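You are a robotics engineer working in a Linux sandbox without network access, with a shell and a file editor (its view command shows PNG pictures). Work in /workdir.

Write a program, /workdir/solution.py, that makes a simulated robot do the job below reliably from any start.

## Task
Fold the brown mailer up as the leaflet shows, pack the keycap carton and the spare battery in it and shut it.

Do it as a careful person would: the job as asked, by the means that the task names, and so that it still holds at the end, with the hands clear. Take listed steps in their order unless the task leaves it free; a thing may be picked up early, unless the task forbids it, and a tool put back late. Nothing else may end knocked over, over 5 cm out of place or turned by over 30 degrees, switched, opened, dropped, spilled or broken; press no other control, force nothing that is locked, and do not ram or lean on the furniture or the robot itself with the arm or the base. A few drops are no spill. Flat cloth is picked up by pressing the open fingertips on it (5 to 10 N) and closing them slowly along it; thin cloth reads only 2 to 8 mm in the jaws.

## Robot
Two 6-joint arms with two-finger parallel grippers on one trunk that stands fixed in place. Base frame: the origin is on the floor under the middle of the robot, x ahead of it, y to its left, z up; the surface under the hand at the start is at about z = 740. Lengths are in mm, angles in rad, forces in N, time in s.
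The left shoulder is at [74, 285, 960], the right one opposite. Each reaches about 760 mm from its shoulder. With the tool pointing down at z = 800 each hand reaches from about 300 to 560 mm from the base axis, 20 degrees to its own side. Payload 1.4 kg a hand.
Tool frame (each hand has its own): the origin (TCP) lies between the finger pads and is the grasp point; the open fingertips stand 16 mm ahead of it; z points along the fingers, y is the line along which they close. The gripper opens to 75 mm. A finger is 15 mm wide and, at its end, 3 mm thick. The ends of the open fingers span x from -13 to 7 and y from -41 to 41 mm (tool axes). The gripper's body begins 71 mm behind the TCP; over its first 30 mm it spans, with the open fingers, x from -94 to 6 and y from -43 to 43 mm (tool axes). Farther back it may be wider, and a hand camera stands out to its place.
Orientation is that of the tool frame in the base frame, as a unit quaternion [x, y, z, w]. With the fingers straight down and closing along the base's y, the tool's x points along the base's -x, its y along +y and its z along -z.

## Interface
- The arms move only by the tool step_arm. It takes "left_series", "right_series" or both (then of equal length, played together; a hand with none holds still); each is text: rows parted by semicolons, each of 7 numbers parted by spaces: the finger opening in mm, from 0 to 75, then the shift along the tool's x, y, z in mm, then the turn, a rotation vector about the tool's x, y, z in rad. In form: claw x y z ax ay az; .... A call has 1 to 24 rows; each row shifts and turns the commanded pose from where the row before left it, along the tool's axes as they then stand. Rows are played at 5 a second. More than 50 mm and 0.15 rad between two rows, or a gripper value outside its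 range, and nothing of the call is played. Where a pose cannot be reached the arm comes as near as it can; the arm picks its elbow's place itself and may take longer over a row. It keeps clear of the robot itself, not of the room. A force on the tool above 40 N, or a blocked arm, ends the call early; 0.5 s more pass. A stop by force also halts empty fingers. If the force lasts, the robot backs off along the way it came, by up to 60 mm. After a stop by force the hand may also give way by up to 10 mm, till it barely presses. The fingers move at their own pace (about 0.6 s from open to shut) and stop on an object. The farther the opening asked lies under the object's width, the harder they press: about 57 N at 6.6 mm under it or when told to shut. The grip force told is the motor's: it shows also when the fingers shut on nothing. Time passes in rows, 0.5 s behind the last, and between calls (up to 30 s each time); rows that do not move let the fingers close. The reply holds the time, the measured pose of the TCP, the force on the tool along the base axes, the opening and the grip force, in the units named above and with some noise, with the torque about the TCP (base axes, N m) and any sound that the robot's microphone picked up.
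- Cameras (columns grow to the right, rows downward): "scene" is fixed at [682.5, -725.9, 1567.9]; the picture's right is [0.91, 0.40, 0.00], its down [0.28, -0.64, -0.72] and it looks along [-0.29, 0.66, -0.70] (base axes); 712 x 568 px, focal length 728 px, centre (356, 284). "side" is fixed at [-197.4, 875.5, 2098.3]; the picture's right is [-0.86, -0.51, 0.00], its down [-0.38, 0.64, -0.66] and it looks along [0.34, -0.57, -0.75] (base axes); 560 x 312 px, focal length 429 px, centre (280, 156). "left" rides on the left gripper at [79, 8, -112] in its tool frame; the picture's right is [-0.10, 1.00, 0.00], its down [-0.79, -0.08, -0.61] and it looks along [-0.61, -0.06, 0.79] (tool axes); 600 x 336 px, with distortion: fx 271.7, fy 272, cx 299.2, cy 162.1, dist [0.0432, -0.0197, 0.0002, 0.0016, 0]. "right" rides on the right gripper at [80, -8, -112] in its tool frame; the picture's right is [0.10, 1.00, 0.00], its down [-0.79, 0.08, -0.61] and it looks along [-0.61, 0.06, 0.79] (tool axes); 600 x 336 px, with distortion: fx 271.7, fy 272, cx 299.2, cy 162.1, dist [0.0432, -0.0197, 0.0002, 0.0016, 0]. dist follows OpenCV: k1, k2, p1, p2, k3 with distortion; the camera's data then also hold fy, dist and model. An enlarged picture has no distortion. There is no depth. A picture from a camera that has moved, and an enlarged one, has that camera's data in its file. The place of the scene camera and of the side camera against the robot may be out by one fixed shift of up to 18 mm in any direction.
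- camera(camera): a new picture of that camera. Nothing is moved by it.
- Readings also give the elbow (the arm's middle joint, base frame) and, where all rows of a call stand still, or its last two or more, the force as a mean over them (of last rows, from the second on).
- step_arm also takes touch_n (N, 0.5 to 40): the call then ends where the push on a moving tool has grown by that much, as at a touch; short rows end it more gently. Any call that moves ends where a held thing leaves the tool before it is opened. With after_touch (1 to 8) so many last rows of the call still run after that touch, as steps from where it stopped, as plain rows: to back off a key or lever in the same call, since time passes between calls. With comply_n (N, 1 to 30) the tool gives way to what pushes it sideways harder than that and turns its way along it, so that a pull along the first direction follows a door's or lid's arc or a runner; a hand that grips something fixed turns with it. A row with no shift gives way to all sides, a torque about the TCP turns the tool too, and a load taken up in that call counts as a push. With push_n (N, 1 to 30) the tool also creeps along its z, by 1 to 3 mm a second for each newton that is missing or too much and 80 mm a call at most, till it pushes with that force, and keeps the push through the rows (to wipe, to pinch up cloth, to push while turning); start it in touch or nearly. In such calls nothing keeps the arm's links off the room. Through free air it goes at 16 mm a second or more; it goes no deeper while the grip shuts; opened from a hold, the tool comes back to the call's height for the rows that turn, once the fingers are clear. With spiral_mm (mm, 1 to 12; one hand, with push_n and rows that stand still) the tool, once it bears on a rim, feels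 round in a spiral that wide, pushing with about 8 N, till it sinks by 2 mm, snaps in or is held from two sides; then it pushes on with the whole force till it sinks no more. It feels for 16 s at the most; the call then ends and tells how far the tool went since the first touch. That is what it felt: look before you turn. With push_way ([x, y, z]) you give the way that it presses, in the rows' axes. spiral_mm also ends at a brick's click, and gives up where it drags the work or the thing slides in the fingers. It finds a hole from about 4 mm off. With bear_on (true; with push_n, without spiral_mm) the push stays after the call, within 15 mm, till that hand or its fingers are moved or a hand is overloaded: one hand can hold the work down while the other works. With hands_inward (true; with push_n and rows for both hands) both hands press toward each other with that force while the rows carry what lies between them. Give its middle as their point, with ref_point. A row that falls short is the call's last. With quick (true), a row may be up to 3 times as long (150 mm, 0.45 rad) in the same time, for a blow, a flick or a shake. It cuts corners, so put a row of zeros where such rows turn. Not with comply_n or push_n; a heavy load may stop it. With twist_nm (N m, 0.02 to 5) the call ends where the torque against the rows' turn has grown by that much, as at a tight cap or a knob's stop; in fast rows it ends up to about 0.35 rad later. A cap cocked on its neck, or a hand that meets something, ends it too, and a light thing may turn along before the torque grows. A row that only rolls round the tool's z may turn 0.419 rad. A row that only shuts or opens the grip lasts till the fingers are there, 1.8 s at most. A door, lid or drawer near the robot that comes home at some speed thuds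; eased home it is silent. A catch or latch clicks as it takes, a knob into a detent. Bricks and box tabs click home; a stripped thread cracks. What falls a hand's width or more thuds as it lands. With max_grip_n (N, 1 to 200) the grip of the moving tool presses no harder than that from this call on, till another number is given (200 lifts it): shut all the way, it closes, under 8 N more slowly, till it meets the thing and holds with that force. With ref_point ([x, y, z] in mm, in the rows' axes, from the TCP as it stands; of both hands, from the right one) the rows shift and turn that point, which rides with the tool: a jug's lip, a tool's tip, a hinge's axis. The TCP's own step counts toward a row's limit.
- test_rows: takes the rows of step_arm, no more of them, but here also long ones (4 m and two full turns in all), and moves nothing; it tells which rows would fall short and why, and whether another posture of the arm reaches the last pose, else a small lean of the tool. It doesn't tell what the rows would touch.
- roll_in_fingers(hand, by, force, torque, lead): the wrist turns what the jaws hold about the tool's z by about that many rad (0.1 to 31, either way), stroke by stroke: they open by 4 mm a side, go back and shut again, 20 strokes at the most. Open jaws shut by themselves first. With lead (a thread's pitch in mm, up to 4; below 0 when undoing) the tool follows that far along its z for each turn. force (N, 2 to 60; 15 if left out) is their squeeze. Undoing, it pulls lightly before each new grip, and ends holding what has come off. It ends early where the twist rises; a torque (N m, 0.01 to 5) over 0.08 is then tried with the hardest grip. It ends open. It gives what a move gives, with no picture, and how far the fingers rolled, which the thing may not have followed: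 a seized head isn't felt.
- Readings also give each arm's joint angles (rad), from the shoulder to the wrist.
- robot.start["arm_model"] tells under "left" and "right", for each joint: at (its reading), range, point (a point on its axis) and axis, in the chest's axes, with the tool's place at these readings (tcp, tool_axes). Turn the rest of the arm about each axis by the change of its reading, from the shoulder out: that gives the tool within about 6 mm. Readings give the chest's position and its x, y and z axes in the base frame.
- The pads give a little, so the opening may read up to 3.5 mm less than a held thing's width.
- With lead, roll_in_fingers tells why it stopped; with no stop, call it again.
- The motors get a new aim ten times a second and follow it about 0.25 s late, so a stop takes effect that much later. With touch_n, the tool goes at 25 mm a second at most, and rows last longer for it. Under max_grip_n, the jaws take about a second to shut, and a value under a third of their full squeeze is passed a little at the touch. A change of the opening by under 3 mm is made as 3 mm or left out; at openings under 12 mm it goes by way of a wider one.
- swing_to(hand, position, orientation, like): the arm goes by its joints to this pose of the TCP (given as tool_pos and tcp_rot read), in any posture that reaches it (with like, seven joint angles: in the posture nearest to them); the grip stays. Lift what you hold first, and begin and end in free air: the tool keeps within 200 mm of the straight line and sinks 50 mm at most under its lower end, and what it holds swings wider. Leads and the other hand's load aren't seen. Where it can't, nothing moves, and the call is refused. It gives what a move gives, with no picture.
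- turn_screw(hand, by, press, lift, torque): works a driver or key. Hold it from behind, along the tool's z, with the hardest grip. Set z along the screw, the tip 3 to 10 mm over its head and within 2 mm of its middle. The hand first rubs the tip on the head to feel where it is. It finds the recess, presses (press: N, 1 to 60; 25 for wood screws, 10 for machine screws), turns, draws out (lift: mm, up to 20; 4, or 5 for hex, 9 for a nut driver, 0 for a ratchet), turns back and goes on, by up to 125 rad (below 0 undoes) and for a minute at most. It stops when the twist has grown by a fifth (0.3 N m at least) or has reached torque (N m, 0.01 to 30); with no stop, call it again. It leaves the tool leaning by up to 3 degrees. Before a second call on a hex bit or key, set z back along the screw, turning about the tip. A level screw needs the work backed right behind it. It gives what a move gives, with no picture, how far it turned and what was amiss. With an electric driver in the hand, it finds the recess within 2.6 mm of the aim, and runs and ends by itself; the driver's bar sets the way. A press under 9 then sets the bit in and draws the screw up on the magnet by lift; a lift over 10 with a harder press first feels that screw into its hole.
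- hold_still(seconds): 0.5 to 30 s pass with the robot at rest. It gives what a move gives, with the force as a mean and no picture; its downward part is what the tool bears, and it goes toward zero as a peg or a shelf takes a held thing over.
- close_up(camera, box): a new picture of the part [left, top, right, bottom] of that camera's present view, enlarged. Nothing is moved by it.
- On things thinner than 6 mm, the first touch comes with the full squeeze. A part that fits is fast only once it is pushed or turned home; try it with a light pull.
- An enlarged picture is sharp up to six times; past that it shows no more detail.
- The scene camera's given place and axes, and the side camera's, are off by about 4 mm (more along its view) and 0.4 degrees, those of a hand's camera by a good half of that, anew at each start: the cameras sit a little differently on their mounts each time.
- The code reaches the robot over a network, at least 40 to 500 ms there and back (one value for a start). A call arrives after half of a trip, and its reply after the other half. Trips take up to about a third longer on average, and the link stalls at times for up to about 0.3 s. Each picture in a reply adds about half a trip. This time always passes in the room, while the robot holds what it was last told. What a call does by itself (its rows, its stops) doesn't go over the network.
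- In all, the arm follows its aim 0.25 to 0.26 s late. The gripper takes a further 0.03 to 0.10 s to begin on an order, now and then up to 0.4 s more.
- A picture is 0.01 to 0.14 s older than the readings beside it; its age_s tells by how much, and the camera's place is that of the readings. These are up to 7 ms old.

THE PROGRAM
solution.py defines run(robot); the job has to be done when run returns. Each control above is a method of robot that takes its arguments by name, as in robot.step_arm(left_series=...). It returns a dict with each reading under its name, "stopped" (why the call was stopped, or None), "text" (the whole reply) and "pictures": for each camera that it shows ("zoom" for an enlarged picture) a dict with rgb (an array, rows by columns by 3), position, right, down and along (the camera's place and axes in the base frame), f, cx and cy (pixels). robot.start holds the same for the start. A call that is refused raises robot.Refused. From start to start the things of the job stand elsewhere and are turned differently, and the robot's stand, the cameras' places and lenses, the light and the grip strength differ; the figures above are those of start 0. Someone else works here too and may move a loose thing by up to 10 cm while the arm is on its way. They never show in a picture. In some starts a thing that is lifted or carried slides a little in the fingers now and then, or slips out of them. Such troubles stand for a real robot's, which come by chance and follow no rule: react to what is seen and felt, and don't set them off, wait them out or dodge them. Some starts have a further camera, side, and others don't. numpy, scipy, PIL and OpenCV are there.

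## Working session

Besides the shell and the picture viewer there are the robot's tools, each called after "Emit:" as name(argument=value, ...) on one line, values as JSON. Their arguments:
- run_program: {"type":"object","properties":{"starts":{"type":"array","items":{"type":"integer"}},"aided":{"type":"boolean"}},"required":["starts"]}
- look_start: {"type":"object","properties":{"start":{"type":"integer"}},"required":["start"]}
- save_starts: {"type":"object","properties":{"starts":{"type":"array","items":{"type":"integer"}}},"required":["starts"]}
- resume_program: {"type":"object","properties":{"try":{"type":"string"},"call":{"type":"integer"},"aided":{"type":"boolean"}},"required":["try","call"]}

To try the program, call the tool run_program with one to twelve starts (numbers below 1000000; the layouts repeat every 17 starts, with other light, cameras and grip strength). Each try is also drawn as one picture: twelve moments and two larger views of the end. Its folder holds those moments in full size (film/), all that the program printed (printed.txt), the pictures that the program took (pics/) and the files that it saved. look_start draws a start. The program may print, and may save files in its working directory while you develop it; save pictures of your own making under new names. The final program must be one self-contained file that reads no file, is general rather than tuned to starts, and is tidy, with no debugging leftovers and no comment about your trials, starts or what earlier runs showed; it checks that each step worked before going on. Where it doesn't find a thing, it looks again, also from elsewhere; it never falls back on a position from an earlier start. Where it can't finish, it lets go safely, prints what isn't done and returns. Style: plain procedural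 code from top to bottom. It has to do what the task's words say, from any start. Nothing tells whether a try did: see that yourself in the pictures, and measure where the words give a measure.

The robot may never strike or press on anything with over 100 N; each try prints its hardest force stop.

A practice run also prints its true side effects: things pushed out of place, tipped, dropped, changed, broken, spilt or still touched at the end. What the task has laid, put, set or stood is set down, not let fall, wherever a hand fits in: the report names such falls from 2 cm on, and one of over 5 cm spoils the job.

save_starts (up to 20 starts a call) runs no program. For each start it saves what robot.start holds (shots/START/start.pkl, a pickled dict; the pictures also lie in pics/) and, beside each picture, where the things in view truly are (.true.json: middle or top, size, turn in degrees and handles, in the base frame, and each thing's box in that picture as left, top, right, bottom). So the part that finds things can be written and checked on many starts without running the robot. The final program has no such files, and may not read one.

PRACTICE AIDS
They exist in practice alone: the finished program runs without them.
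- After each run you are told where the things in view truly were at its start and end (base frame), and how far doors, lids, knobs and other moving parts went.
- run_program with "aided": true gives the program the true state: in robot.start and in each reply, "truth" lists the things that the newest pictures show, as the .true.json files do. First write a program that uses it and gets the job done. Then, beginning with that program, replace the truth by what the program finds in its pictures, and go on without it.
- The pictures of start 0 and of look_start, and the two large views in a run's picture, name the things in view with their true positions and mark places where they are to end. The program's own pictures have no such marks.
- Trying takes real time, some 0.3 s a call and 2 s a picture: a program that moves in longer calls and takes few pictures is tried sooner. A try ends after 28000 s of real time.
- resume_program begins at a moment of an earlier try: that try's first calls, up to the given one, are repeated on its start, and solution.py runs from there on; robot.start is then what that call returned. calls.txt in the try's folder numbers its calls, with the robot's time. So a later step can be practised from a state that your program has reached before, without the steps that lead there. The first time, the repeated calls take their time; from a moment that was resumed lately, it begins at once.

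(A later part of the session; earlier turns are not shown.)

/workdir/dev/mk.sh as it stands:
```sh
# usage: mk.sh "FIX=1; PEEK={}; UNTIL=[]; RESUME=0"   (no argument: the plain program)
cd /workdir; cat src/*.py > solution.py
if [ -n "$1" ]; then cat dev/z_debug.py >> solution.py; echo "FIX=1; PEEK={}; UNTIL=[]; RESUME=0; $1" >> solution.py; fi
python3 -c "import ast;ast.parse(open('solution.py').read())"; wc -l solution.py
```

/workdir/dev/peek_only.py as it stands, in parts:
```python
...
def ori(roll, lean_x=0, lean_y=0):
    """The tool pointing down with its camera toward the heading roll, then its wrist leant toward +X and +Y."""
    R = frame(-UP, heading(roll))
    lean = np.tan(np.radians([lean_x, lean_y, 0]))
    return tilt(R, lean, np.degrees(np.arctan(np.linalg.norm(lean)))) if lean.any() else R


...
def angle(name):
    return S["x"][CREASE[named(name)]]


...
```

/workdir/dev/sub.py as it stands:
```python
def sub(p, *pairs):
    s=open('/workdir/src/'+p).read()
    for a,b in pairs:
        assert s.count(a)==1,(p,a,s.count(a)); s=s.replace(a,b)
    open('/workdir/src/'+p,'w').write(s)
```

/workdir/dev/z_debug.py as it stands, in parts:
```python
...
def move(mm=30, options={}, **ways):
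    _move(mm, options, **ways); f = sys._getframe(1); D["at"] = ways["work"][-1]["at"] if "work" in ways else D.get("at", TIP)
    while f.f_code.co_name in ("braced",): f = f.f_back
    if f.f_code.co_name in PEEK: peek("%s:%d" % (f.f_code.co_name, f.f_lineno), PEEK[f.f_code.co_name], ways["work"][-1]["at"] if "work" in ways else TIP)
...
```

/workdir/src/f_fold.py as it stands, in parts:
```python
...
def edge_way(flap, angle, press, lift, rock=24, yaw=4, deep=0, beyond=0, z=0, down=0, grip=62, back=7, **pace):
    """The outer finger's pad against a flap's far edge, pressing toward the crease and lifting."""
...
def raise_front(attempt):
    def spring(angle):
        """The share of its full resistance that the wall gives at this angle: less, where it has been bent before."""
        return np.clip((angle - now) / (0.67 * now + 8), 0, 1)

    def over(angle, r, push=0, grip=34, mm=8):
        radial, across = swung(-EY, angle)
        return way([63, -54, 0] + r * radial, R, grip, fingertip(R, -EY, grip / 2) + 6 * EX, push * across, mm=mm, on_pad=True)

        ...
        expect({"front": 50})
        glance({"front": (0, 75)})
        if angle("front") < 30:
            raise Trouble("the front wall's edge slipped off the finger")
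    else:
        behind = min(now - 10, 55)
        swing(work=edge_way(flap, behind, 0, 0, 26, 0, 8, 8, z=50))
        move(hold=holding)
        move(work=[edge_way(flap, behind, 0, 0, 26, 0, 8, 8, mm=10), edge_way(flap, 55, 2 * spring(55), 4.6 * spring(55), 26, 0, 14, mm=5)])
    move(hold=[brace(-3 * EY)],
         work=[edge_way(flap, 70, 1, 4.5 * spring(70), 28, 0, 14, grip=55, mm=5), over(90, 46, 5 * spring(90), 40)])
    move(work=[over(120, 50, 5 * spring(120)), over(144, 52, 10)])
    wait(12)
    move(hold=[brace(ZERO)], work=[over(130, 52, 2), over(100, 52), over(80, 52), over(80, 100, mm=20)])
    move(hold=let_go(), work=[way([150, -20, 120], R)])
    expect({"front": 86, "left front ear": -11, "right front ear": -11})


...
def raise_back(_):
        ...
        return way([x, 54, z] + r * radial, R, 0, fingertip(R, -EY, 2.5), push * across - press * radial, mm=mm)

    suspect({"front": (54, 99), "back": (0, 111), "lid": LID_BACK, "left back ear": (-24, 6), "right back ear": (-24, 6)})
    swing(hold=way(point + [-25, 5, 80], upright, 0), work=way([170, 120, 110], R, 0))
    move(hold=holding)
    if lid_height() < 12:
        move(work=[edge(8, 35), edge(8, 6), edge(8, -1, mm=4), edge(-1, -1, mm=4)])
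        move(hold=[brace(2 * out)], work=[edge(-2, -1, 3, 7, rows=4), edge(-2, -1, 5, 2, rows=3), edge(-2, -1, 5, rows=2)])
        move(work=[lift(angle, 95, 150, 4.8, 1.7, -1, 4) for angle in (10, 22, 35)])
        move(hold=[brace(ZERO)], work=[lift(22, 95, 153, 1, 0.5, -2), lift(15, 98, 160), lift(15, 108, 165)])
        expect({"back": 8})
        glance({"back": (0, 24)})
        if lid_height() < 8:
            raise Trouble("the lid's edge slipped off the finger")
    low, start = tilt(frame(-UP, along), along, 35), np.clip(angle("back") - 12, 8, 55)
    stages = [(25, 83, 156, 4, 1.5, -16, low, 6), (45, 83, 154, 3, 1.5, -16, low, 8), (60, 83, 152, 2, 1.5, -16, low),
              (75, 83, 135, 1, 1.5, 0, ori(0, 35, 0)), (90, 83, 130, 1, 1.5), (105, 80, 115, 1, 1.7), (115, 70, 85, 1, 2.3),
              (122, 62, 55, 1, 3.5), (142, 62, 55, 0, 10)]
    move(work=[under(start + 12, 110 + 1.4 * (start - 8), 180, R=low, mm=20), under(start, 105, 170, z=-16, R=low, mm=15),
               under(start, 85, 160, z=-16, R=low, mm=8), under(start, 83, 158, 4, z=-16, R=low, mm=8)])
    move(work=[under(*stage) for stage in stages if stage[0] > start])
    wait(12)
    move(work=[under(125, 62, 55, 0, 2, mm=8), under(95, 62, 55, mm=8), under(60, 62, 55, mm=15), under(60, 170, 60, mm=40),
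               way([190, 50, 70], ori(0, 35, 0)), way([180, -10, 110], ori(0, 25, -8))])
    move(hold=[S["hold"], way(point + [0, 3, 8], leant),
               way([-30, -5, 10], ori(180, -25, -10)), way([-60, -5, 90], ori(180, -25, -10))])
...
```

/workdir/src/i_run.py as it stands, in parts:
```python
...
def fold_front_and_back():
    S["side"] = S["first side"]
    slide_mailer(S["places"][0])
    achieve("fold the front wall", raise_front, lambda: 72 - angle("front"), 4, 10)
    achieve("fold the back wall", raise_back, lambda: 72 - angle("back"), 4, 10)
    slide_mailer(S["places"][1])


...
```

```bash
cd /workdir && cat > /tmp/e.py <<'EOF'
exec(open('dev/sub.py').read())
sub('f_fold.py',
("over(120, 50, 5 * spring(120)), over(144, 52, 10)])", "over(120, 50, 5 * spring(120)), over(128, 52, 6, mm=4), over(144, 52, 10, mm=1.5)])"),
("""        move(work=[edge_way(flap, behind, 0, 0, 26, 0, 8, 8, mm=10), edge_way(flap, 55, 2 * spring(55), 4.6 * spring(55), 26, 0, 14, mm=5)])
""", """        move(work=[edge_way(flap, behind, 0, 0, 26, 0, 8, 8, mm=10),
                   edge_way(flap, 55, 2 * spring(55), 4.6 * spring(55), 26, 0, 14, mm=5)])
"""),
("for angle in (10, 22, 35)])", "for angle in (10, 25, 40)])"),
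("(122, 62, 55, 1, 3.5), (142, 62, 55, 0, 10)]", "(122, 62, 55, 1, 3.5), (142, 62, 55, 0, 10, 0, ori(0, 35, 22), 2.5)]"))
sub('i_run.py',
("""lambda: 72 - angle("front"), 4, 10)""", """lambda: 82 - angle("front"), 4, 12)"""),
("""lambda: 72 - angle("back"), 4, 10)""", """lambda: 79 - angle("back"), 4, 12)"""))
EOF
python3 /tmp/e.py; cat src/e_table.py | sed -n '/^def slide_mailer/,$p'; sed -n '/^def drag/,/^def slide/p' src/e_table.py | head -50
```

```text
def slide_mailer(goal, slack=1):
    """Brings the mailer to its work place, and back there when it has strayed, unless a raised flap or wing is in the way."""
    slack, S["place"] = slack * (1.9 if S["locked"] else 1), goal
    for _ in range(16):
        pose = S["x"][BOX:BOX + 3]
        raised = any(angle(h + part) > 20 and h + part not in S["locked"] for h in HANDS for part in (" outer", " wing"))
        if raised or np.linalg.norm(pose[:2] - goal[:2]) < 8 * slack and abs(wrap(pose[2] - goal[2])) < 2.5 * slack:
            break
        aim = next_stroke(pose, goal)
        use_frame([*aim[:2], -90] if abs(wrap(aim[2] + 90)) > 15 else aim)
        try:
            slide_stroke(aim)
            S["x"][BOX:BOX + 3] = aim
            rest()
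        except Trouble as trouble:
            print("sliding the mailer: %s" % trouble)
            come_away()
        suspect({name: (angle(name) - 18, angle(name) + 9) for name in ("front", "back", "lid") if abs(angle(name)) > 8})
        find_mailer()
    use_frame()
    if not raised and np.linalg.norm(wrap(S["x"][BOX:BOX + 3] - goal, np.array([2000, 2000, 360])) * [1, 1, 2]) > 45:
        raise Trouble("could not slide the mailer within reach")
```

```bash
cd /workdir && cat src/g_pack.py src/h_shut.py
```

```text
# ---------------------------------------------------------------- packing

PACKER = {"battery": "left", "carton": "right"}
LEANS = {"battery": (22, 32), "carton": (0, 22, 32)}
LOOKING = np.array([15, 0, -90])
# Balls that hold the hand with some room to spare: middle in the tool's axes, and radius.
BALLS = np.array([(0, -35, 0, 25), (0, 35, 0, 25), (-20, -35, -45, 40), (-20, 35, -45, 40), (-68, -20, -88, 52), (-68, 20, -88, 52),
                  (-12, -20, -88, 48), (-12, 20, -88, 48), (-44, 0, -160, 60), (35, 0, -122, 30), (85, 0, -122, 42)])


def packing(name, lean):
    """The tool's axes in the mailer's frame for setting the thing down in it."""
    return ori(-90, -10, -lean) if name == "battery" else ori(0, lean)


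def in_mailer(name):
    """The thing's middle, how far it reaches from there along X and Y, and its yaw, in the mailer's frame."""
    pose = S["x"][BOX:BOX + 3]
    yaw = S[name][2] - pose[2]
    return carry(np.r_[S[name][:2], 0], pose, ZERO)[:2], abs(turn(UP, yaw))[:2, :2] @ ITEMS[name][:2] / 2, yaw


def inside(name):
    return bool(S["locked"]) and (abs(in_mailer(name)[0]) < [85, 54]).all()


def crowding(h, postures):
    """For each of these joint angles, how deep the hand's balls reach into the mailer's standing parts or the robot's trunk."""
    (Q, t), (panels, rows, columns) = panel_poses(S["x"]), np.nonzero(FACES[:, ::8, ::8])
    card = np.einsum("nij,nj->ni", Q[panels], np.c_[8 * columns - 230, 8 * rows - 130, 0 * rows]) + t[panels]
    balls = np.array([p + BALLS[:, :3] @ R.T for p, R in (fk(h, q) for q in postures)])
    to_card = cKDTree(card[card[:, 2] > min(TABLE + 10, card[:, 2].max() - 1)]).query(balls)[0] + 100 * (card[:, 2].max() < TABLE + 10)
    to_trunk = np.linalg.norm(np.maximum(abs(balls) - [148, 405, 835], 0), axis=2)
    to_foot = np.linalg.norm(balls[..., :2] - S["arm"][h]["points"][0, :2], axis=2) - 45
    return np.maximum(BALLS[:, 3] - np.min([to_card, to_trunk, to_foot], axis=0), 0).max(1)


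def go_round(h, w):
    """Swings a hand to a waypoint on the least bent way that keeps it clear of the mailer."""
    out, options = EY * (1 if h == "left" else -1), []
    for bulge in (ZERO, 50 * out, 100 * out, 150 * out, 80 * out - 60 * EX, 40 * EX + 80 * out):
        track = arc(h, w, bulge)
        options.append(((crowding(h, [row[0] for row in track]) ** 2).mean() + np.linalg.norm(bulge) / 50, track))
    play({h: min(options, key=lambda option: option[0])[1]})


def awkward(h, p, R):
    """How far the arm falls short of this pose, or the hand would come too near to something."""
    q, miss = posture(h, spot(p + 15 * unit((p - S["arm"][h]["points"][0]) * [1, 1, 0]), R))
    return miss + crowding(h, [posture(h, spot(p, R))[0]])[0] + abs(q[5]) + 30 * max(0, abs(q[5]) - 1.9)


def from_above(name, pose, leans=(-20, 0, 22, 32, 45)):
    """The tool's axes and lean for a grasp across the thing, if possible with a lean that it can be packed with."""
    h, place, options = PACKER[name], np.r_[pose[:2], TABLE + 3], []
    for lean in leans:
        for end in (heading(pose[2]), -heading(pose[2])):
            R = tilt(frame(-UP, end), end, lean)
            trouble = max(awkward(h, p, R) for p in (place, place + R @ LOOKING))
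            options.append((trouble + 4 * (lean not in LEANS[name]) + abs(lean) / 10, R, lean))
    return min(options, key=lambda option: option[0])[1:]


def grasp(name):
    if not inside(name):
        return from_above(name, S[name])
    lean = LEANS[name][0]
    return turn(UP, wrap(in_mailer(name)[2] - 90 * (name == "battery"), 180)) @ way(ZERO, packing(name, lean))["R"], lean


def look_around(name):
    """Looks for a thing over its hand's half of the table."""
    h, views = PACKER[name], []
    out = 1 if h == "left" else -1
    for x, y, roll in ((330, 380, 90), (300, 300, 180), (400, 300, 180), (300, 280, -90), (330, 260, 90)):
        go_round(h, spot([x, y * out, TABLE + 200], ori(roll * out), 0))
        views += [photograph(h), whole_scene()]
        pose = find_item(views, name)
        if pose is not None:
            return pose
    raise Trouble("the %s is nowhere to be seen" % name)


def locate(name):
    """Brings the open hand over the thing and measures where it lies now."""
    h = PACKER[name]
    swing(hold=way([-210, -20, 145], ori(195, -20, -5)))
    for _ in range(4):
        R, believed, base = grasp(name)[0], S[name], FLOOR * inside(name)
        go_round(h, spot([*believed[:2], TABLE] + R @ LOOKING, R, 75))
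        views = look() if base else [photograph(h)]
        pose, clarity = fit_item(views, name, believed, base)
        clear = clarity > (0.3 if base else 0.45)
        if not clear:
            pose = find_item(views, name, base)
        S[name] = look_around(name) if pose is None else pose
        if clear and np.linalg.norm(pose[:2] - believed[:2]) < 15 and abs(wrap(pose[2] - believed[2], 180)) < 15:
            return
    raise Trouble("the %s does not show clearly" % name)


def held(name):
    return abs(gap(PACKER[name]) + 1 - ITEMS[name][1]) < 4


def check_held(name):
    if not held(name):
        raise Trouble("the %s is not in the fingers" % name)


def pick_up(name):
    """Gives the height of the fingertips over the thing's underside, and the hand's lean."""
    locate(name)
    h, (R, lean) = PACKER[name], grasp(name)
    z, place = 3 + 6.5 * abs(R[2, 0]), np.r_[S[name][:2], TABLE + FLOOR * inside(name)]
    opening = ITEMS[name][1] + (11 if inside(name) else 25)
    move(**{h: [spot(place + 75 * UP, R, opening)]})
    floor, place = place[2], place + settle(h, spot(place + 32 * UP, R))
    move(**{h: [spot(place + z * UP, R, mm=8)]})
    if tip(h)[2] > floor + z + 7:
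        raise Trouble("a finger came down on the %s" % name)
    move(options=dict(max_grip_n=20), **{h: [spot(place + z * UP, R, 0, rows=7)]})
    check_held(name)
    S["carrying"] = name
    move(**{h: [spot(place + (z + 12) * UP, R, mm=5)]})
    check_held(name)
    return z, lean


def set_down(name, place, R, lift):
    h = PACKER[name]
    aim = place + settle(h, spot(place + 8 * UP, R))
    move(**{h: [spot(aim - UP, R, mm=4)]})
    check_held(name)
    if tip(h)[2] > place[2] + 16:
        raise Trouble("the %s has come down on something" % name)
    S["carrying"], S[name] = None, np.r_[place[:2], np.degrees(np.arctan2(R[1, 1], R[0, 1])) + 90]
    move(**{h: [spot(aim - UP, R, ITEMS[name][1] + 6, rows=4), spot(aim + 35 * UP, R, mm=10), spot(aim + lift, R)]})


def handle(name, step, done):
    """Moves a thing until it is seen to lie as it should; one that got away is looked for and taken again."""
    h, seen = PACKER[name], True
    S["side"] = 1 if h == "right" else -1
    for _ in range(10):
        if seen and done(name):
            return
        try:
            if not seen:
                locate(name)
            if not done(name):
                step(name)
            seen = True
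            go_round(h, way([150, -20, 145], ori(-15, 14, -5), 0))
            rest()
        except Trouble as trouble:
            print("moving the %s: %s" % (name, trouble))
            carried, S["carrying"], seen = S["carrying"], None, False
            if carried and held(name):
                recover()
            else:
                S[name][:2] = tip(h)[:2] if carried else S[name][:2]
                come_away()
        find_mailer()
    raise Trouble("could not put the %s in its place" % name)


def clearance(name, places):
    return cKDTree(S["swept"][:, :2]).query(places[..., :2])[0] - ITEMS[name][0] / 2


def spare_place(name):
    """A place well on the table and within the hand's reach, where the blank and the fingers will not come."""
    places, base = table_grid(0, 10).reshape(-1, 3), S["arm"][PACKER[name]]["points"][0, :2]
    lacking = [55 - clearance(name, places), 1.5 * (80 - margin("support", places)), 340 - places[:, 0],
               0.7 * (np.linalg.norm(places[:, :2] - base, axis=1) - 470)]
    return places[(np.linalg.norm(places[:, :2] - [370, 1.1 * base[1]], axis=1) + (np.maximum(lacking, 0) ** 2).sum(0)).argmin()]


def out_of_the_way(name):
    return clearance(name, S[name]) > 22 or np.linalg.norm(S[name][:2] - spare_place(name)[:2]) < 20


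def put_aside(name, taken=None):
    h, place, (z, lean) = PACKER[name], spare_place(name), taken or pick_up(name)
    R = from_above(name, np.r_[place[:2], 0], [lean])[0]
    go_round(h, spot(place + (z + 20) * UP, R))
    set_down(name, place + z * UP, R, R @ LOOKING)
    locate(name)


def packed(name):
    """The thing lies clear of where the wings and the tuck come down, and the battery leaves room for the carton."""
    middle, half, _ = in_mailer(name)
    return (middle - half > [-73, -44]).all() and (middle + half < [-24 if name == "battery" else 73, 53]).all()


def pack(name):
    """The battery goes crosswise at the left end, the carton lengthwise beside it."""
    slide_mailer(S["place"], 1.7)
    h, was_inside = PACKER[name], inside(name)
    x, last_x, y = (48, 48.5, 4) if name == "battery" else ((S["filled to"] + 78) / 2, S["filled to"] + 46, 2)
    z, lean = pick_up(name)
    if lean not in LEANS[name]:
        return put_aside(name, (z, lean))
    R, slid = packing(name, lean), ZERO
    if not was_inside:
        go_round(h, way([235, -10, z + 20], R))
        move(work=[way([185, -10, z + 20], R), way([170, -10, z + 90], R), way([x, y - 4, z + 90], R)])
        check_held(name)
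        seen, clarity = fit_item([look()[HANDS.index(h)]], name, tip(h), tip(h)[2] - TABLE - z)
        use_frame()
        along = work_axes() @ (EY if name == "battery" else EX)
        slid = along * np.clip((seen[:2] - tip(h)[:2]) @ along[:2], -20, 20) * (clarity > 0.3)
    above, goal = way([x, y, z], R), way([last_x, y, z + FLOOR], R)
    for height in (28, 11) if was_inside else (85, 28, 11):
        settle(h, dict(above, p=above["p"] - slid + height * UP))
    set_down(name, goal["p"] - slid, goal["R"], work_axes() @ [0, -8, 90])
    S[name] = fit_item(look(), name, goal["p"], FLOOR)[0]


# ---------------------------------------------------------------- shutting

WING_FOLDED = 87


def fold_wing(attempt):
    """One finger of the open hand folds the wing far over, while the other one backs the lid."""
    (Q, t), (c, s), peak = panel("lid"), cos_sin(68), 160 + 4 * attempt

    def on_lid(x, z, grip, push=ZERO, up=44, yaw=15, back=0, **pace):
        R = Q @ turn(-EY, yaw) @ turn(-EX, back) @ frame([-s, -c, 0], np.array([c, -s, 0]))
        return way(Q @ [x, 115 + up, 1.5 + z] + t, R, grip, fingertip(R, Q[:, 2], grip / 2), Q @ push, on_pad=True, **pace)

    def behind(angle, grip, push, off, skew=0, r=40, **more):
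        radial, across = swung(EX, angle)
        point = 76.7 * EX + r * radial - off * across
        return on_lid(point[0], point[2], grip, push * swung(EX, angle + skew)[1], **more)

    def braced(*ways):
        ways = [dict(w, rows=w.get("rows", 4)) for w in ways]
        move(work=ways, hold=[brace(-(work_axes().T @ w["push"]) * [0.8, 0.8, 0] - UP, w["rows"]) for w in ways])

    suspect({"lid": LID_BACK, "wing": (0, 120)})
    move(hold=hold_down(np.array([-6, -8, 19]), ori(180, -30, -16), 75), work=[way([200, 0, 130], ori(0, 35, -5), 50)])
    move(work=[on_lid(175, 10, 50, up=90, yaw=30), on_lid(160, -15, 50, up=65, yaw=30, back=12),
               on_lid(122, -22, 50, yaw=30, back=12, mm=15)])
    braced(behind(0, 50, 1, 11, 45, 43, yaw=30, back=12, rows=2), behind(18, 50, 4, 4, 40, yaw=30, back=12),
           behind(35, 50, 4.2, 3, 30, yaw=30, back=12), behind(55, 50, 4, 3, 20, yaw=25, back=8))
    grip, end = 52 * cos_sin(peak - 15)[1] + 3, 52 * swung(EX, peak)[0]
    braced(behind(90, 54, 3.8, 1.5), behind(120, 50, 4, 1.5, -20, up=48), on_lid(43, 33, grip + 4, [-3.5, 0, -1], 52),
           on_lid(69.7 + end[0], end[2] - 0.5, grip, [-1.5, 0, 0], 55, rows=3))
    wait(3)
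    braced(on_lid(42, 48, 60, up=55), on_lid(62, 63, 72, up=55, rows=3))
    move(work=[on_lid(110, 68, 72, up=58), on_lid(165, 56, 66, up=85)])
    move(hold=let_go(75), work=[way([200, 0, 130], ori(0, 35, -5), 0)])
    expect({"wing": 90, "lid": angle("lid") - 1})


WIDE, TUCKED = 130, 116
# As the lid comes down: how far it stands open, how far from their creases the fingers touch the tuck and the lid,
# how far the fingertip stands off the lid, the hand's lean, and its push toward the back.
CLOSING = np.array([(18, 23, 65, 0, 45, 1.3), (31, 30, 65, 0, 45, 1.3), (45, 35, 65, 0, 50, 0.6), (60, 39, 65, 0, 55, 0),
                    (85, 40, 76, 0, 55, 0), (100, 41, 84, 0, 55, -0.2), (WIDE, 42, 88, 9, 55, -0.8)])


def astride(opening, down=3, up=0, off=0, tuck=TUCKED, **pace):
    """One fingertip of the right hand on the tuck and the other one on the lid, which stands open by opening."""
    on_tuck, on_lid, clear, lean, push = [np.interp(opening, CLOSING[:, 0], column) for column in CLOSING.T[1:]]
    (along_lid, across_lid), (along_tuck, across_tuck) = swung(-EY, opening), swung(-EY, opening - tuck)
    front = 105 * along_lid + on_tuck * along_tuck + 1.5 * across_tuck
    span = on_lid * along_lid + (clear + off) * across_lid - front
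    z = ori(0, lean, min(-3, -np.degrees(np.arctan2(span[2], span[1]))))[:, 2]
    span[0] = -(span @ z) / z[0]
    R, grip = frame(z, cross(-span, z)), min(75, np.linalg.norm(span))
    return way(front + [24, 53, 62.5 + up], R, grip, fingertip(R, -EY, grip / 2) + 6.5 * EX,
               down * np.array([0, push / 3, -1]), on_pad=True, **pace)


def fold_tuck():
    """The left hand pinches the tuck and bends it forward, leaning the lid back; the right hand takes it over."""
    (c, s), now = cos_sin(46), 90 - angle("lid")
    square, first = frame([-s, -c, 0], np.array([c, -s, 0])), np.clip(angle("tuck"), now - 98, now - 14)

    def pinch(opening, tuck, grip, down=0, back=0, out=0, r=38, **pace):
        poses = folded(dict(back=90, lid=90 - opening, tuck=tuck))
        Q, t = poses["tuck"]
        at = TIP + square.T @ (out * square[:, 2] - r * EY)
        return way(Q @ [14, 220, 1.5] + t, Q @ square, grip, at, poses["lid"][0] @ [0, -down, -back], **pace)

    S["side"], steadied = -1, first < 35
    parked, leant = way([-170, 20, 150], ori(180, -40, -10), 50), ori(180, -28, -12)
    move(hold=hold_down(np.array([-32, -8, 19]), leant, 75) if steadied else [parked], work=[way([150, -10, 170], ori(0, 40, -10), 50)])
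    move(work=[pinch(now, first + 9 * steadied, 50, out=80), pinch(now, first, 50, mm=15)])
    move(work=[pinch(now, first, 0, rows=5), pinch(now, first, 0, rows=3)])
    if not 1 < gap("work") < 4:
        raise Trouble("the tuck is not between the fingers")
    move(work=[pinch(now + 4, first + 12 * steadied, 0, 3, 1, rows=3), pinch(WIDE, max(first, 54), 0, 4, 2, rows=6)])
    if steadied:
        move(hold=let_go(25) + [way([-72, -14, 95], leant), parked])
    move(work=[pinch(WIDE, TUCKED, 0, 4, 1.8, rows=10)])
    expect({"lid": 90 - WIDE, "tuck": TUCKED})
    ease = [pinch(WIDE, TUCKED, 0, 1, 1.2, rows=5)]
    leave = [pinch(WIDE, TUCKED, 16, rows=4), pinch(WIDE, TUCKED - 2, 16, r=70, out=15, mm=12), pinch(WIDE, 100, 16, r=77, out=50)]
    S["side"] = 1
    move(work=[way([130, 50, 190], ori(0, 50, -5)), astride(WIDE, 0, 35, 14), astride(WIDE, 0, 10, 10, mm=15)])
    move(work=[astride(WIDE, 2.3, off=2, rows=5)], hold=ease)
    move(work=[astride(WIDE, 2.7, off=2, rows=4)], hold=leave[:1])
    trim("right")
    move(work=[astride(WIDE, rows=2)], hold=leave[1:])


def push_tuck_in():
    """The tuck has sprung out of a half shut lid: a fingertip pushes it toward the hinge, while the other hand holds the mailer."""
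    now, first = 90 - angle("lid"), angle("tuck")
    toward = -work_axes() @ swung(-EY, now - 24)[0]
    move(hold=[way([-130, -20, 140], ori(230, -20, -15))] + hold_down(np.array([-86, -10, 64]), ori(270, -22, -20), 60),
         work=[way([130, -20, 190], ori(0, 45, -5), 70), astride(now, 0, 35, 14, first), astride(now, 0, 6, 14, first, mm=12)])
    parts = np.linspace(0.2, 1, 5)
    move(work=[dict(astride(now, 0, 0, 14, first + (TUCKED - first) * t), push=3 * t * toward, rows=3) for t in parts],
         hold=[brace(-2 * t * EY, 3) for t in parts])
    for opening in np.linspace(now, 19, int(now / 7)):
        move(8, work=[dict(astride(opening), push=2.5 * toward - 1.5 * UP)])
        trim("right")
    move(hold=let_go(60), work=[astride(19, rows=5)])


def lower_lid():
    """The right hand brings the lid down, keeping the tuck bent, while the left hand's camera watches."""
    move(hold=[way([-150, -20, 150], ori(195, -24, -5), 75)])
    for opening in (121, 110, 100, 90, 80, 71, 63, 56, 49, 42, 36, 30, 24, 19):
        trim("right")
        move(8, work=[astride(opening)])
        expect({"lid": 88 - opening})
        suspect({"lid": (-42, max(95 - opening, 20))})
        if opening > 33:
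            glance({"lid": (64 - opening, 99 - opening), "tuck": (72, 141)}, "left")
            use_frame()
            if angle("tuck") < 103 or angle("lid") < 72 - opening:
                raise Trouble("the lid or its tuck does not follow the fingers")


def shut_lid(attempt):
    S["side"] = 1
    R = work_axes().T @ astride(24)["R"]

    def on_lid(opening, push=0, up=0, **pace):
        along, across = swung(-EY, opening)
        return way([24, 53, 62.5 + up] + 65 * along + 1.5 * across, R, 75, fingertip(R, EY, 37.5) + 6.5 * EX,
                   -push * across, on_pad=True, **pace)

    suspect({"lid": (-42, 45), "tuck": (0, 111)})
    opening = 90 - angle("lid")
    if opening > 85:
        fold_tuck()
    try:
        if opening > 85:
            lower_lid()
        elif opening > 30:
            push_tuck_in()
        else:
            move(work=[on_lid(opening, up=50), on_lid(opening, up=5, mm=12)])
        suspect({"lid": (-42, 93)})
        for opening in np.linspace(min(opening, 17), 0, 4):
            trim("right")
            move(6, work=[on_lid(opening, 3, rows=8 if S["grip"]["right"] < 70 else None)])
        move(work=[on_lid(0, 10)])
        wait(10 + 5 * attempt)
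        expect({"lid": 90, "tuck": 90, "left wing": 90, "right wing": 90})
    finally:
        S["trim"]["right"] = np.zeros(6)
        p, R = tip("right"), fk("right", S["q"]["right"])[1]
        move(10, work=[spot(p, R, 75, rows=4), spot(p + 30 * UP, R), spot(p + 50 * UP - 70 * R[:, 2], R, mm=30)])
        S["trail"] = []
```

```bash
cd /workdir && bash dev/mk.sh 'FIX=0'
```

```text
1953 solution.py
```

Emit:
run_program(starts=[102,103,104,105,106,107,108,109,110,111,112,113], aided=true)

```text
start 102: the program ran to its end; ended at 734 s after 365 calls; force stops 0; side effects: none; picture: runs/107_start102/film.png
truly, at the start (base frame, mm): brown mailer middle [357.0, -96.0, 741.0], turned -88.0 degrees; keycap carton middle [335.0, -398.0, 748.0], turned -5.0 degrees; brown mailer inside top [361.0, -96.0, 743.0], turned -88.0 degrees; spare battery middle [322.0, 237.0, 749.0], turned -27.0 degrees; brown mailer left front ear middle [271.0, 10.0, 741.0], turned to -0.0 degrees (shut 90.0, open 0.0); brown mailer left wall top middle [353.0, 56.0, 741.0], turned to 0.0 degrees (shut 90.0, open 0.0); brown mailer left outer wall middle [354.0, 23.0, 741.0], turned to -0.0 degrees (shut 90.0, open 0.0); brown mailer left inner wall middle [352.0, 90.0, 741.0], turned to 0.0 degrees (shut 90.0, open 0.0); brown mailer right outer wall middle [360.0, -215.0, 741.0], turned to -0.0 degrees (shut 90.0, open 0.0); brown mailer right wall top middle [361.0, -249.0, 741.0], turned to 0.0 degrees (shut 90.0, open 0.0); brown mailer right inner wall middle [362.0, -282.0, 741.0], turned to 0.0 degrees (shut 90.0, open 0.0); brown mailer right front ear middle [277.0, -207.0, 741.0], turned to -0.0 degrees (shut 90.0, open 0.0); brown mailer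 front wall middle [273.0, -99.0, 741.0], turned to 0.0 degrees (shut 90.0, open 0.0); brown mailer right back ear middle [443.0, -203.0, 741.0], turned to 0.0 degrees (shut 90.0, open 0.0); brown mailer left back ear middle [437.0, 15.0, 741.0], turned to 0.0 degrees (shut 90.0, open 0.0); brown mailer back wall middle [442.0, -94.0, 741.0], turned to -0.0 degrees (shut 90.0, open 0.0)
truly, at the end (base frame, mm): brown mailer middle [372.0, -5.0, 741.0], turned -90.0 degrees; keycap carton middle [376.0, -33.0, 751.0], turned 89.0 degrees; brown mailer inside top [376.0, -5.0, 743.0], turned -90.0 degrees; spare battery middle [373.0, 46.0, 752.0], turned 2.0 degrees; brown mailer right wall top middle [371.0, -90.0, 803.0], turned to 87.7 degrees (shut 90.0, open 0.0); brown mailer left wall top middle [372.0, 80.0, 803.0], turned to 89.4 degrees (shut 90.0, open 0.0); brown mailer right lid wing middle [372.0, -82.0, 778.0], turned to 89.2 degrees (shut 90.0, open 0.0); brown mailer left lid wing middle [373.0, 72.0, 778.0], turned to 90.7 degrees (shut 90.0, open 0.0); brown mailer right outer wall middle [371.0, -94.0, 772.0], turned to 89.5 degrees (shut 90.0, open 0.0); brown mailer right inner wall middle [371.0, -86.0, 773.0], turned to 91.6 degrees (shut 90.0, open 0.0); brown mailer left outer wall middle [372.0, 84.0, 772.0], turned to 89.5 degrees (shut 90.0, open 0.0); brown mailer right front ear middle [340.0, -90.0, 771.0], turned to 89.5 degrees (shut 90.0, open 0.0); brown mailer left front ear middle [342.0, 80.0, 771.0], turned to 89.5 degrees (shut 90.0, open 0.0); brown mailer left inner wall middle [372.0, 76.0, 773.0], turned to 89.9 degrees (shut 90.0, open 0.0); brown mailer right back ear middle [401.0, -90.0, 770.0], turned to 89.5 degrees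 (shut 90.0, open 0.0); brown mailer left back ear middle [402.0, 80.0, 770.0], turned to 89.5 degrees (shut 90.0, open 0.0)
truly, parts that move: brown mailer left front ear turns from 90 (shut) to 0 (open) degrees: -0 at the start, -27.9 to 164.5 on the way, 89.5 at the end; brown mailer left wall top turns from 90 (shut) to 0 (open) degrees: 0 at the start, -0.2 to 98.1 on the way, 89.4 at the end; brown mailer left outer wall turns from 90 (shut) to 0 (open) degrees: -0 at the start, -0.1 to 90.4 on the way, 89.5 at the end; brown mailer left inner wall turns from 90 (shut) to 0 (open) degrees: 0 at the start, 0 to 111.2 on the way, 89.9 at the end; brown mailer right outer wall turns from 90 (shut) to 0 (open) degrees: -0 at the start, -0 to 90.5 on the way, 89.5 at the end; brown mailer right wall top turns from 90 (shut) to 0 (open) degrees: 0 at the start, -0.2 to 95.1 on the way, 87.7 at the end; brown mailer right inner wall turns from 90 (shut) to 0 (open) degrees: 0 at the start, 0 to 106 on the way, 91.6 at the end; brown mailer right front ear turns from 90 (shut) to 0 (open) degrees: -0 at the start, -27.9 to 163.4 on the way, 89.5 at the end

start 103: the program ran to its end; ended at 729 s after 402 calls; force stops 1, the hardest at 40 N; side effects: none; picture: runs/107_start103/film.png
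truly, at the start (base frame, mm): brown mailer middle [420.0, -156.0, 741.0], turned -156.0 degrees; keycap carton middle [379.0, -470.0, 748.0], turned -143.0 degrees; brown mailer inside top [422.0, -160.0, 743.0], turned -156.0 degrees; spare battery middle [287.0, 200.0, 749.0], turned -117.0 degrees; brown mailer right front ear middle [287.0, -125.0, 741.0], turned to -0.0 degrees (shut 90.0, open 0.0); brown mailer front wall middle [385.0, -80.0, 741.0], turned to 0.0 degrees (shut 90.0, open 0.0); brown mailer left front ear middle [485.0, -36.0, 741.0], turned to -0.0 degrees (shut 90.0, open 0.0); brown mailer right outer wall middle [311.0, -205.0, 741.0], turned to -0.0 degrees (shut 90.0, open 0.0); brown mailer right wall top middle [280.0, -219.0, 741.0], turned to 0.0 degrees (shut 90.0, open 0.0); brown mailer right inner wall middle [250.0, -233.0, 741.0], turned to 0.0 degrees (shut 90.0, open 0.0); brown mailer left outer wall middle [528.0, -108.0, 741.0], turned to -0.0 degrees (shut 90.0, open 0.0); brown mailer right lid wing middle [398.0, -350.0, 741.0], turned to 0.0 degrees (shut 90.0, open 0.0); brown mailer left wall top middle [559.0, -94.0, 741.0], turned to 0.0 degrees (shut 90.0, open 0.0); brown mailer right back ear middle [355.0, -277.0, 741.0], turned to 0.0 degrees (shut 90.0, open 0.0); brown mailer back wall middle [455.0, -234.0, 741.0], turned to -0.0 degrees (shut 90.0, open 0.0); brown mailer left inner wall middle [590.0, -80.0, 741.0], turned to 0.0 degrees (shut 90.0, open 0.0)
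truly, at the end (base frame, mm): brown mailer middle [381.0, -6.0, 741.0], turned -95.0 degrees; keycap carton middle [383.0, -29.0, 751.0], turned -95.0 degrees; brown mailer inside top [385.0, -6.0, 743.0], turned -95.0 degrees; spare battery middle [386.0, 44.0, 752.0], turned 177.0 degrees; brown mailer right wall top middle [374.0, -91.0, 803.0], turned to 86.1 degrees (shut 90.0, open 0.0); brown mailer left wall top middle [388.0, 79.0, 803.0], turned to 86.2 degrees (shut 90.0, open 0.0); brown mailer right lid wing middle [376.0, -82.0, 778.0], turned to 90.1 degrees (shut 90.0, open 0.0); brown mailer right outer wall middle [374.0, -94.0, 772.0], turned to 89.6 degrees (shut 90.0, open 0.0); brown mailer left lid wing middle [389.0, 71.0, 778.0], turned to 89.6 degrees (shut 90.0, open 0.0); brown mailer right inner wall middle [374.0, -87.0, 773.0], turned to 93.2 degrees (shut 90.0, open 0.0); brown mailer right front ear middle [344.0, -88.0, 771.0], turned to 89.5 degrees (shut 90.0, open 0.0); brown mailer left front ear middle [358.0, 82.0, 771.0], turned to 89.5 degrees (shut 90.0, open 0.0); brown mailer left outer wall middle [389.0, 83.0, 772.0], turned to 89.6 degrees (shut 90.0, open 0.0); brown mailer left inner wall middle [388.0, 75.0, 773.0], turned to 93.1 degrees (shut 90.0, open 0.0); brown mailer right back ear middle [404.0, -93.0, 770.0], turned to 89.5 degrees (shut 90.0, open 0.0); brown mailer left back ear middle [418.0, 77.0, 770.0], turned to 89.5 degrees (shut 90.0, open 0.0)
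truly, parts that move: brown mailer right front ear turns from 90 (shut) to 0 (open) degrees: -0 at the start, -27.9 to 164.2 on the way, 89.5 at the end; brown mailer front wall turns from 90 (shut) to 0 (open) degrees: 0 at the start, -0.3 to 147 on the way, 89.4 at the end; brown mailer left front ear turns from 90 (shut) to 0 (open) degrees: -0 at the start, -27.9 to 166.2 on the way, 89.5 at the end; brown mailer right outer wall turns from 90 (shut) to 0 (open) degrees: -0 at the start, -0.1 to 90.5 on the way, 89.6 at the end; brown mailer right wall top turns from 90 (shut) to 0 (open) degrees: 0 at the start, -0.5 to 95.3 on the way, 86.1 at the end; brown mailer right inner wall turns from 90 (shut) to 0 (open) degrees: 0 at the start, 0 to 111.7 on the way, 93.2 at the end; brown mailer left outer wall turns from 90 (shut) to 0 (open) degrees: -0 at the start, -0.1 to 90.4 on the way, 89.6 at the end; brown mailer right lid wing turns from 90 (shut) to 0 (open) degrees: 0 at the start, -0.1 to 158.2 on the way, 90.1 at the end

start 104: the program ran to its end; ended at 839 s after 415 calls; force stops 1, the hardest at 40 N; side effects: none; picture: runs/107_start104/film.png
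truly, at the start (base frame, mm): brown mailer middle [425.0, -9.0, 741.0], turned -160.0 degrees; keycap carton middle [435.0, -382.0, 748.0], turned 26.0 degrees; brown mailer inside top [427.0, -13.0, 743.0], turned -160.0 degrees; spare battery middle [436.0, 187.0, 749.0], turned 63.0 degrees; brown mailer right lid wing middle [389.0, -201.0, 741.0], turned to 0.0 degrees (shut 90.0, open 0.0); brown mailer right back ear middle [351.0, -124.0, 741.0], turned to 0.0 degrees (shut 90.0, open 0.0); brown mailer lid middle [482.0, -167.0, 741.0], turned to -0.0 degrees (shut 90.0, open 0.0); brown mailer back wall middle [454.0, -89.0, 741.0], turned to -0.0 degrees (shut 90.0, open 0.0); brown mailer right outer wall middle [313.0, -50.0, 741.0], turned to -0.0 degrees (shut 90.0, open 0.0); brown mailer right wall top middle [282.0, -61.0, 741.0], turned to -0.0 degrees (shut 90.0, open 0.0); brown mailer right inner wall middle [250.0, -73.0, 741.0], turned to -0.0 degrees (shut 90.0, open 0.0); brown mailer tuck flap middle [509.0, -241.0, 741.0], turned to -0.0 degrees (shut 90.0, open 0.0); test card middle [80.0, 540.0, 850.0], turned 3.0 degrees; brown mailer right front ear middle [295.0, 32.0, 741.0], turned to -0.0 degrees (shut 90.0, open 0.0); brown mailer left lid wing middle [576.0, -133.0, 741.0], turned to 0.0 degrees (shut 90.0, open 0.0); brown mailer left back ear middle [556.0, -50.0, 741.0], turned to 0.0 degrees (shut 90.0, open 0.0)
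truly, at the end (base frame, mm): brown mailer middle [377.0, 1.0, 741.0], turned -92.0 degrees; keycap carton middle [381.0, -23.0, 751.0], turned 88.0 degrees; brown mailer inside top [381.0, 1.0, 743.0], turned -92.0 degrees; spare battery middle [380.0, 52.0, 752.0], turned 0.0 degrees; brown mailer right wall top middle [374.0, -84.0, 803.0], turned to 87.3 degrees (shut 90.0, open 0.0); brown mailer left wall top middle [379.0, 86.0, 803.0], turned to 88.1 degrees (shut 90.0, open 0.0); brown mailer right lid wing middle [376.0, -75.0, 778.0], turned to 91.2 degrees (shut 90.0, open 0.0); brown mailer left lid wing middle [380.0, 78.0, 778.0], turned to 90.5 degrees (shut 90.0, open 0.0); brown mailer right outer wall middle [374.0, -87.0, 772.0], turned to 89.6 degrees (shut 90.0, open 0.0); brown mailer right inner wall middle [374.0, -80.0, 773.0], turned to 92.0 degrees (shut 90.0, open 0.0); brown mailer left outer wall middle [379.0, 90.0, 772.0], turned to 89.5 degrees (shut 90.0, open 0.0); brown mailer right front ear middle [344.0, -83.0, 771.0], turned to 89.6 degrees (shut 90.0, open 0.0); brown mailer left front ear middle [349.0, 87.0, 771.0], turned to 89.6 degrees (shut 90.0, open 0.0); brown mailer left inner wall middle [379.0, 83.0, 773.0], turned to 91.2 degrees (shut 90.0, open 0.0); brown mailer right back ear middle [404.0, -85.0, 770.0], turned to 89.5 degrees (shut 90.0, open 0.0); brown mailer left back ear middle [409.0, 85.0, 770.0], turned to 89.5 degrees (shut 90.0, open 0.0)
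truly, parts that move: brown mailer right lid wing turns from 90 (shut) to 0 (open) degrees: 0 at the start, -0.1 to 158.5 on the way, 91.2 at the end; brown mailer right back ear turns from 90 (shut) to 0 (open) degrees: 0 at the start, -24.3 to 151.4 on the way, 89.5 at the end; brown mailer lid turns from 90 (shut) to 0 (open) degrees: -0 at the start, -40.7 to 91.5 on the way, 91.5 at the end; brown mailer back wall turns from 90 (shut) to 0 (open) degrees: -0 at the start, -0 to 145.2 on the way, 91 at the end; brown mailer right outer wall turns from 90 (shut) to 0 (open) degrees: -0 at the start, -1.9 to 90.5 on the way, 89.6 at the end; brown mailer right wall top turns from 90 (shut) to 0 (open) degrees: -0 at the start, -0.2 to 94.4 on the way, 87.3 at the end; brown mailer right inner wall turns from 90 (shut) to 0 (open) degrees: -0 at the start, -0 to 111.5 on the way, 92 at the end; brown mailer tuck flap turns from 90 (shut) to 0 (open) degrees: -0 at the start, -1.2 to 127.3 on the way, 88.1 at the end

start 105: the program ran to its end; ended at 810 s after 404 calls; force stops 0; side effects: none; picture: runs/107_start105/film.png
truly, at the start (base frame, mm): brown mailer middle [421.0, -114.0, 741.0], turned -165.0 degrees; keycap carton middle [299.0, -404.0, 748.0], turned 76.0 degrees; brown mailer inside top [422.0, -118.0, 743.0], turned -165.0 degrees; spare battery middle [291.0, 126.0, 749.0], turned 150.0 degrees; brown mailer right back ear middle [337.0, -222.0, 741.0], turned to 0.0 degrees (shut 90.0, open 0.0); brown mailer right lid wing middle [367.0, -302.0, 741.0], turned to 0.0 degrees (shut 90.0, open 0.0); brown mailer right front ear middle [295.0, -61.0, 741.0], turned to -0.0 degrees (shut 90.0, open 0.0); brown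 mailer right inner wall middle [241.0, -161.0, 741.0], turned to 0.0 degrees (shut 90.0, open 0.0); brown mailer right wall top middle [273.0, -153.0, 741.0], turned to 0.0 degrees (shut 90.0, open 0.0); brown mailer right outer wall middle [306.0, -144.0, 741.0], turned to -0.0 degrees (shut 90.0, open 0.0); brown mailer front wall middle [400.0, -33.0, 741.0], turned to 0.0 degrees (shut 90.0, open 0.0); brown mailer lid middle [463.0, -276.0, 741.0], turned to -0.0 degrees (shut 90.0, open 0.0); brown mailer back wall middle [442.0, -196.0, 741.0], turned to -0.0 degrees (shut 90.0, open 0.0); brown mailer tuck flap middle [483.0, -353.0, 741.0], turned to -0.0 degrees (shut 90.0, open 0.0); brown mailer left front ear middle [505.0, -6.0, 741.0], turned to -0.0 degrees (shut 90.0, open 0.0); brown mailer left lid wing middle [559.0, -251.0, 741.0], turned to 0.0 degrees (shut 90.0, open 0.0)
truly, at the end (base frame, mm): brown mailer middle [377.0, 5.0, 741.0], turned -94.0 degrees; keycap carton middle [380.0, -16.0, 751.0], turned -95.0 degrees; spare battery middle [385.0, 58.0, 752.0], turned -180.0 degrees; brown mailer right wall top middle [372.0, -80.0, 803.0], turned to 87.5 degrees (shut 90.0, open 0.0); brown mailer left wall top middle [383.0, 90.0, 803.0], turned to 86.8 degrees (shut 90.0, open 0.0); brown mailer right lid wing middle [374.0, -72.0, 778.0], turned to 89.8 degrees (shut 90.0, open 0.0); brown mailer left lid wing middle [383.0, 81.0, 778.0], turned to 90.5 degrees (shut 90.0, open 0.0); brown mailer right outer wall middle [372.0, -84.0, 772.0], turned to 89.5 degrees (shut 90.0, open 0.0); brown mailer left outer wall middle [383.0, 93.0, 772.0], turned to 89.6 degrees (shut 90.0, open 0.0); brown mailer left front ear middle [352.0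, 91.0, 771.0], turned to 89.5 degrees (shut 90.0, open 0.0); brown mailer right inner wall middle [372.0, -77.0, 773.0], turned to 91.8 degrees (shut 90.0, open 0.0); brown mailer left inner wall middle [383.0, 86.0, 773.0], turned to 92.6 degrees (shut 90.0, open 0.0); brown mailer right back ear middle [402.0, -82.0, 770.0], turned to 89.5 degrees (shut 90.0, open 0.0); brown mailer left back ear middle [413.0, 88.0, 770.0], turned to 89.5 degrees (shut 90.0, open 0.0); brown mailer lid middle [378.0, 5.0, 800.0], turned to 91.5 degrees (shut 90.0, open 0.0); brown mailer front wall middle [323.0, 8.0, 772.0], turned to 89.4 degrees (shut 90.0, open 0.0)
truly, parts that move: brown mailer right back ear turns from 90 (shut) to 0 (open) degrees: 0 at the start, -28 to 154.4 on the way, 89.5 at the end; brown mailer right lid wing turns from 90 (shut) to 0 (open) degrees: 0 at the start, 0 to 157 on the way, 89.8 at the end; brown mailer right front ear turns from 90 (shut) to 0 (open) degrees: -0 at the start, -27.9 to 160.9 on the way, 89.5 at the end; brown mailer right inner wall turns from 90 (shut) to 0 (open) degrees: 0 at the start, 0 to 112.3 on the way, 91.8 at the end; brown mailer right wall top turns from 90 (shut) to 0 (open) degrees: 0 at the start, -0.3 to 95.3 on the way, 87.5 at the end; brown mailer right outer wall turns from 90 (shut) to 0 (open) degrees: -0 at the start, -0.1 to 90 on the way, 89.5 at the end; brown mailer front wall turns from 90 (shut) to 0 (open) degrees: 0 at the start, -0.3 to 146.7 on the way, 89.4 at the end; brown mailer lid turns from 90 (shut) to 0 (open) degrees: -0 at the start, -45.9 to 91.5 on the way, 91.5 at the end

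start 106: the program ran to its end; ended at 702 s after 354 calls; force stops 1, the hardest at 40 N; side effects: none; picture: runs/107_start106/film.png
truly, at the start (base frame, mm): brown mailer middle [448.0, 54.0, 741.0], turned -148.0 degrees; keycap carton middle [401.0, -377.0, 748.0], turned 19.0 degrees; brown mailer inside top [451.0, 51.0, 743.0], turned -148.0 degrees; spare battery middle [323.0, 326.0, 749.0], turned -125.0 degrees; brown mailer right inner wall middle [291.0, -45.0, 741.0], turned to 0.0 degrees (shut 90.0, open 0.0); brown mailer right wall top middle [319.0, -28.0, 741.0], turned to 0.0 degrees (shut 90.0, open 0.0); brown mailer right back ear middle [401.0, -74.0, 741.0], turned to 0.0 degrees (shut 90.0, open 0.0); brown mailer right outer wall middle [348.0, -9.0, 741.0], turned to -0.0 degrees (shut 90.0, open 0.0); brown mailer right lid wing middle [454.0, -141.0, 741.0], turned to 0.0 degrees (shut 90.0, open 0.0); test card middle [80.0, 590.0, 850.0], turned 3.0 degrees; brown mailer right front ear middle [312.0, 66.0, 741.0], turned to -0.0 degrees (shut 90.0, open 0.0); brown mailer back wall middle [494.0, -17.0, 741.0], turned to -0.0 degrees (shut 90.0, open 0.0); brown mailer lid middle [538.0, -88.0, 741.0], turned to -0.0 degrees (shut 90.0, open 0.0); brown mailer front wall middle [404.0, 125.0, 741.0], turned to 0.0 degrees (shut 90.0, open 0.0); brown mailer tuck flap middle [580.0, -154.0, 741.0], turned to -0.0 degrees (shut 90.0, open 0.0); brown mailer left back ear middle [585.0, 42.0, 741.0], turned to 0.0 degrees (shut 90.0, open 0.0)
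truly, at the end (base frame, mm): brown mailer middle [384.0, 8.0, 741.0], turned -95.0 degrees; keycap carton middle [390.0, -8.0, 751.0], turned 84.0 degrees; brown mailer inside top [388.0, 8.0, 743.0], turned -95.0 degrees; spare battery middle [391.0, 61.0, 752.0], turned 175.0 degrees; brown mailer right wall top middle [376.0, -77.0, 803.0], turned to 89.9 degrees (shut 90.0, open 0.0); brown mailer left wall top middle [391.0, 93.0, 803.0], turned to 89.6 degrees (shut 90.0, open 0.0); brown mailer left lid wing middle [392.0, 85.0, 778.0], turned to 89.3 degrees (shut 90.0, open 0.0); brown mailer right lid wing middle [378.0, -68.0, 778.0], turned to 90.6 degrees (shut 90.0, open 0.0); brown mailer right outer wall middle [376.0, -80.0, 772.0], turned to 89.5 degrees (shut 90.0, open 0.0); brown mailer left front ear middle [361.0, 96.0, 771.0], turned to 89.5 degrees (shut 90.0, open 0.0); brown mailer left outer wall middle [392.0, 96.0, 772.0], turned to 89.5 degrees (shut 90.0, open 0.0); brown mailer right front ear middle [346.0, -74.0, 771.0], turned to 89.5 degrees (shut 90.0, open 0.0); brown mailer right inner wall middle [377.0, -73.0, 773.0], turned to 89.4 degrees (shut 90.0, open 0.0); brown mailer left inner wall middle [391.0, 89.0, 773.0], turned to 89.8 degrees (shut 90.0, open 0.0); brown mailer right back ear middle [406.0, -79.0, 770.0], turned to 89.5 degrees (shut 90.0, open 0.0); brown mailer left back ear middle [421.0, 90.0, 770.0], turned to 89.5 degrees (shut 90.0, open 0.0)
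truly, parts that move: brown mailer right inner wall turns from 90 (shut) to 0 (open) degrees: 0 at the start, 0 to 111.1 on the way, 89.4 at the end; brown mailer right wall top turns from 90 (shut) to 0 (open) degrees: 0 at the start, -0.2 to 96.3 on the way, 89.9 at the end; brown mailer right back ear turns from 90 (shut) to 0 (open) degrees: 0 at the start, -28.3 to 158.4 on the way, 89.5 at the end; brown mailer right outer wall turns from 90 (shut) to 0 (open) degrees: -0 at the start, -0.2 to 90.5 on the way, 89.5 at the end; brown mailer right lid wing turns from 90 (shut) to 0 (open) degrees: 0 at the start, -0.1 to 158.5 on the way, 90.6 at the end; brown mailer right front ear turns from 90 (shut) to 0 (open) degrees: -0 at the start, -26.6 to 164.7 on the way, 89.5 at the end; brown mailer back wall turns from 90 (shut) to 0 (open) degrees: -0 at the start, -0.1 to 147.2 on the way, 91.1 at the end; brown mailer lid turns from 90 (shut) to 0 (open) degrees: -0 at the start, -45.9 to 91.5 on the way, 91.5 at the end

start 107: the program ran to its end; ended at 908 s after 471 calls; force stops 2, the hardest at 40 N; side effects: none; picture: runs/107_start107/film.png
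truly, at the start (base frame, mm): brown mailer middle [495.0, 5.0, 741.0], turned 118.0 degrees; keycap carton middle [457.0, -424.0, 748.0], turned -98.0 degrees; brown mailer inside top [491.0, 3.0, 743.0], turned 118.0 degrees; spare battery middle [529.0, 231.0, 749.0], turned -106.0 degrees; brown mailer left lid wing middle [394.0, -162.0, 741.0], turned to 0.0 degrees (shut 90.0, open 0.0); brown mailer tuck flap middle [277.0, -111.0, 741.0], turned to -0.0 degrees (shut 90.0, open 0.0); brown mailer lid middle [347.0, -74.0, 741.0], turned to -0.0 degrees (shut 90.0, open 0.0); brown mailer left back ear middle [473.0, -130.0, 741.0], turned to 0.0 degrees (shut 90.0, open 0.0); test card middle [130.0, 590.0, 850.0], turned 3.0 degrees; brown mailer back wall middle [420.0, -35.0, 741.0], turned to -0.0 degrees (shut 90.0, open 0.0); brown mailer right lid wing middle [300.0, 14.0, 741.0], turned to 0.0 degrees (shut 90.0, open 0.0); brown mailer left outer wall middle [551.0, -100.0, 741.0], turned to -0.0 degrees (shut 90.0, open 0.0); brown mailer left wall top middle [567.0, -129.0, 741.0], turned to 0.0 degrees (shut 90.0, open 0.0); brown mailer left inner wall middle [583.0, -159.0, 741.0], turned to 0.0 degrees (shut 90.0, open 0.0); brown mailer right back ear middle [370.0, 62.0, 741.0], turned to 0.0 degrees (shut 90.0, open 0.0); brown mailer left front ear middle [619.0, -51.0, 741.0], turned to -0.0 degrees (shut 90.0, open 0.0)
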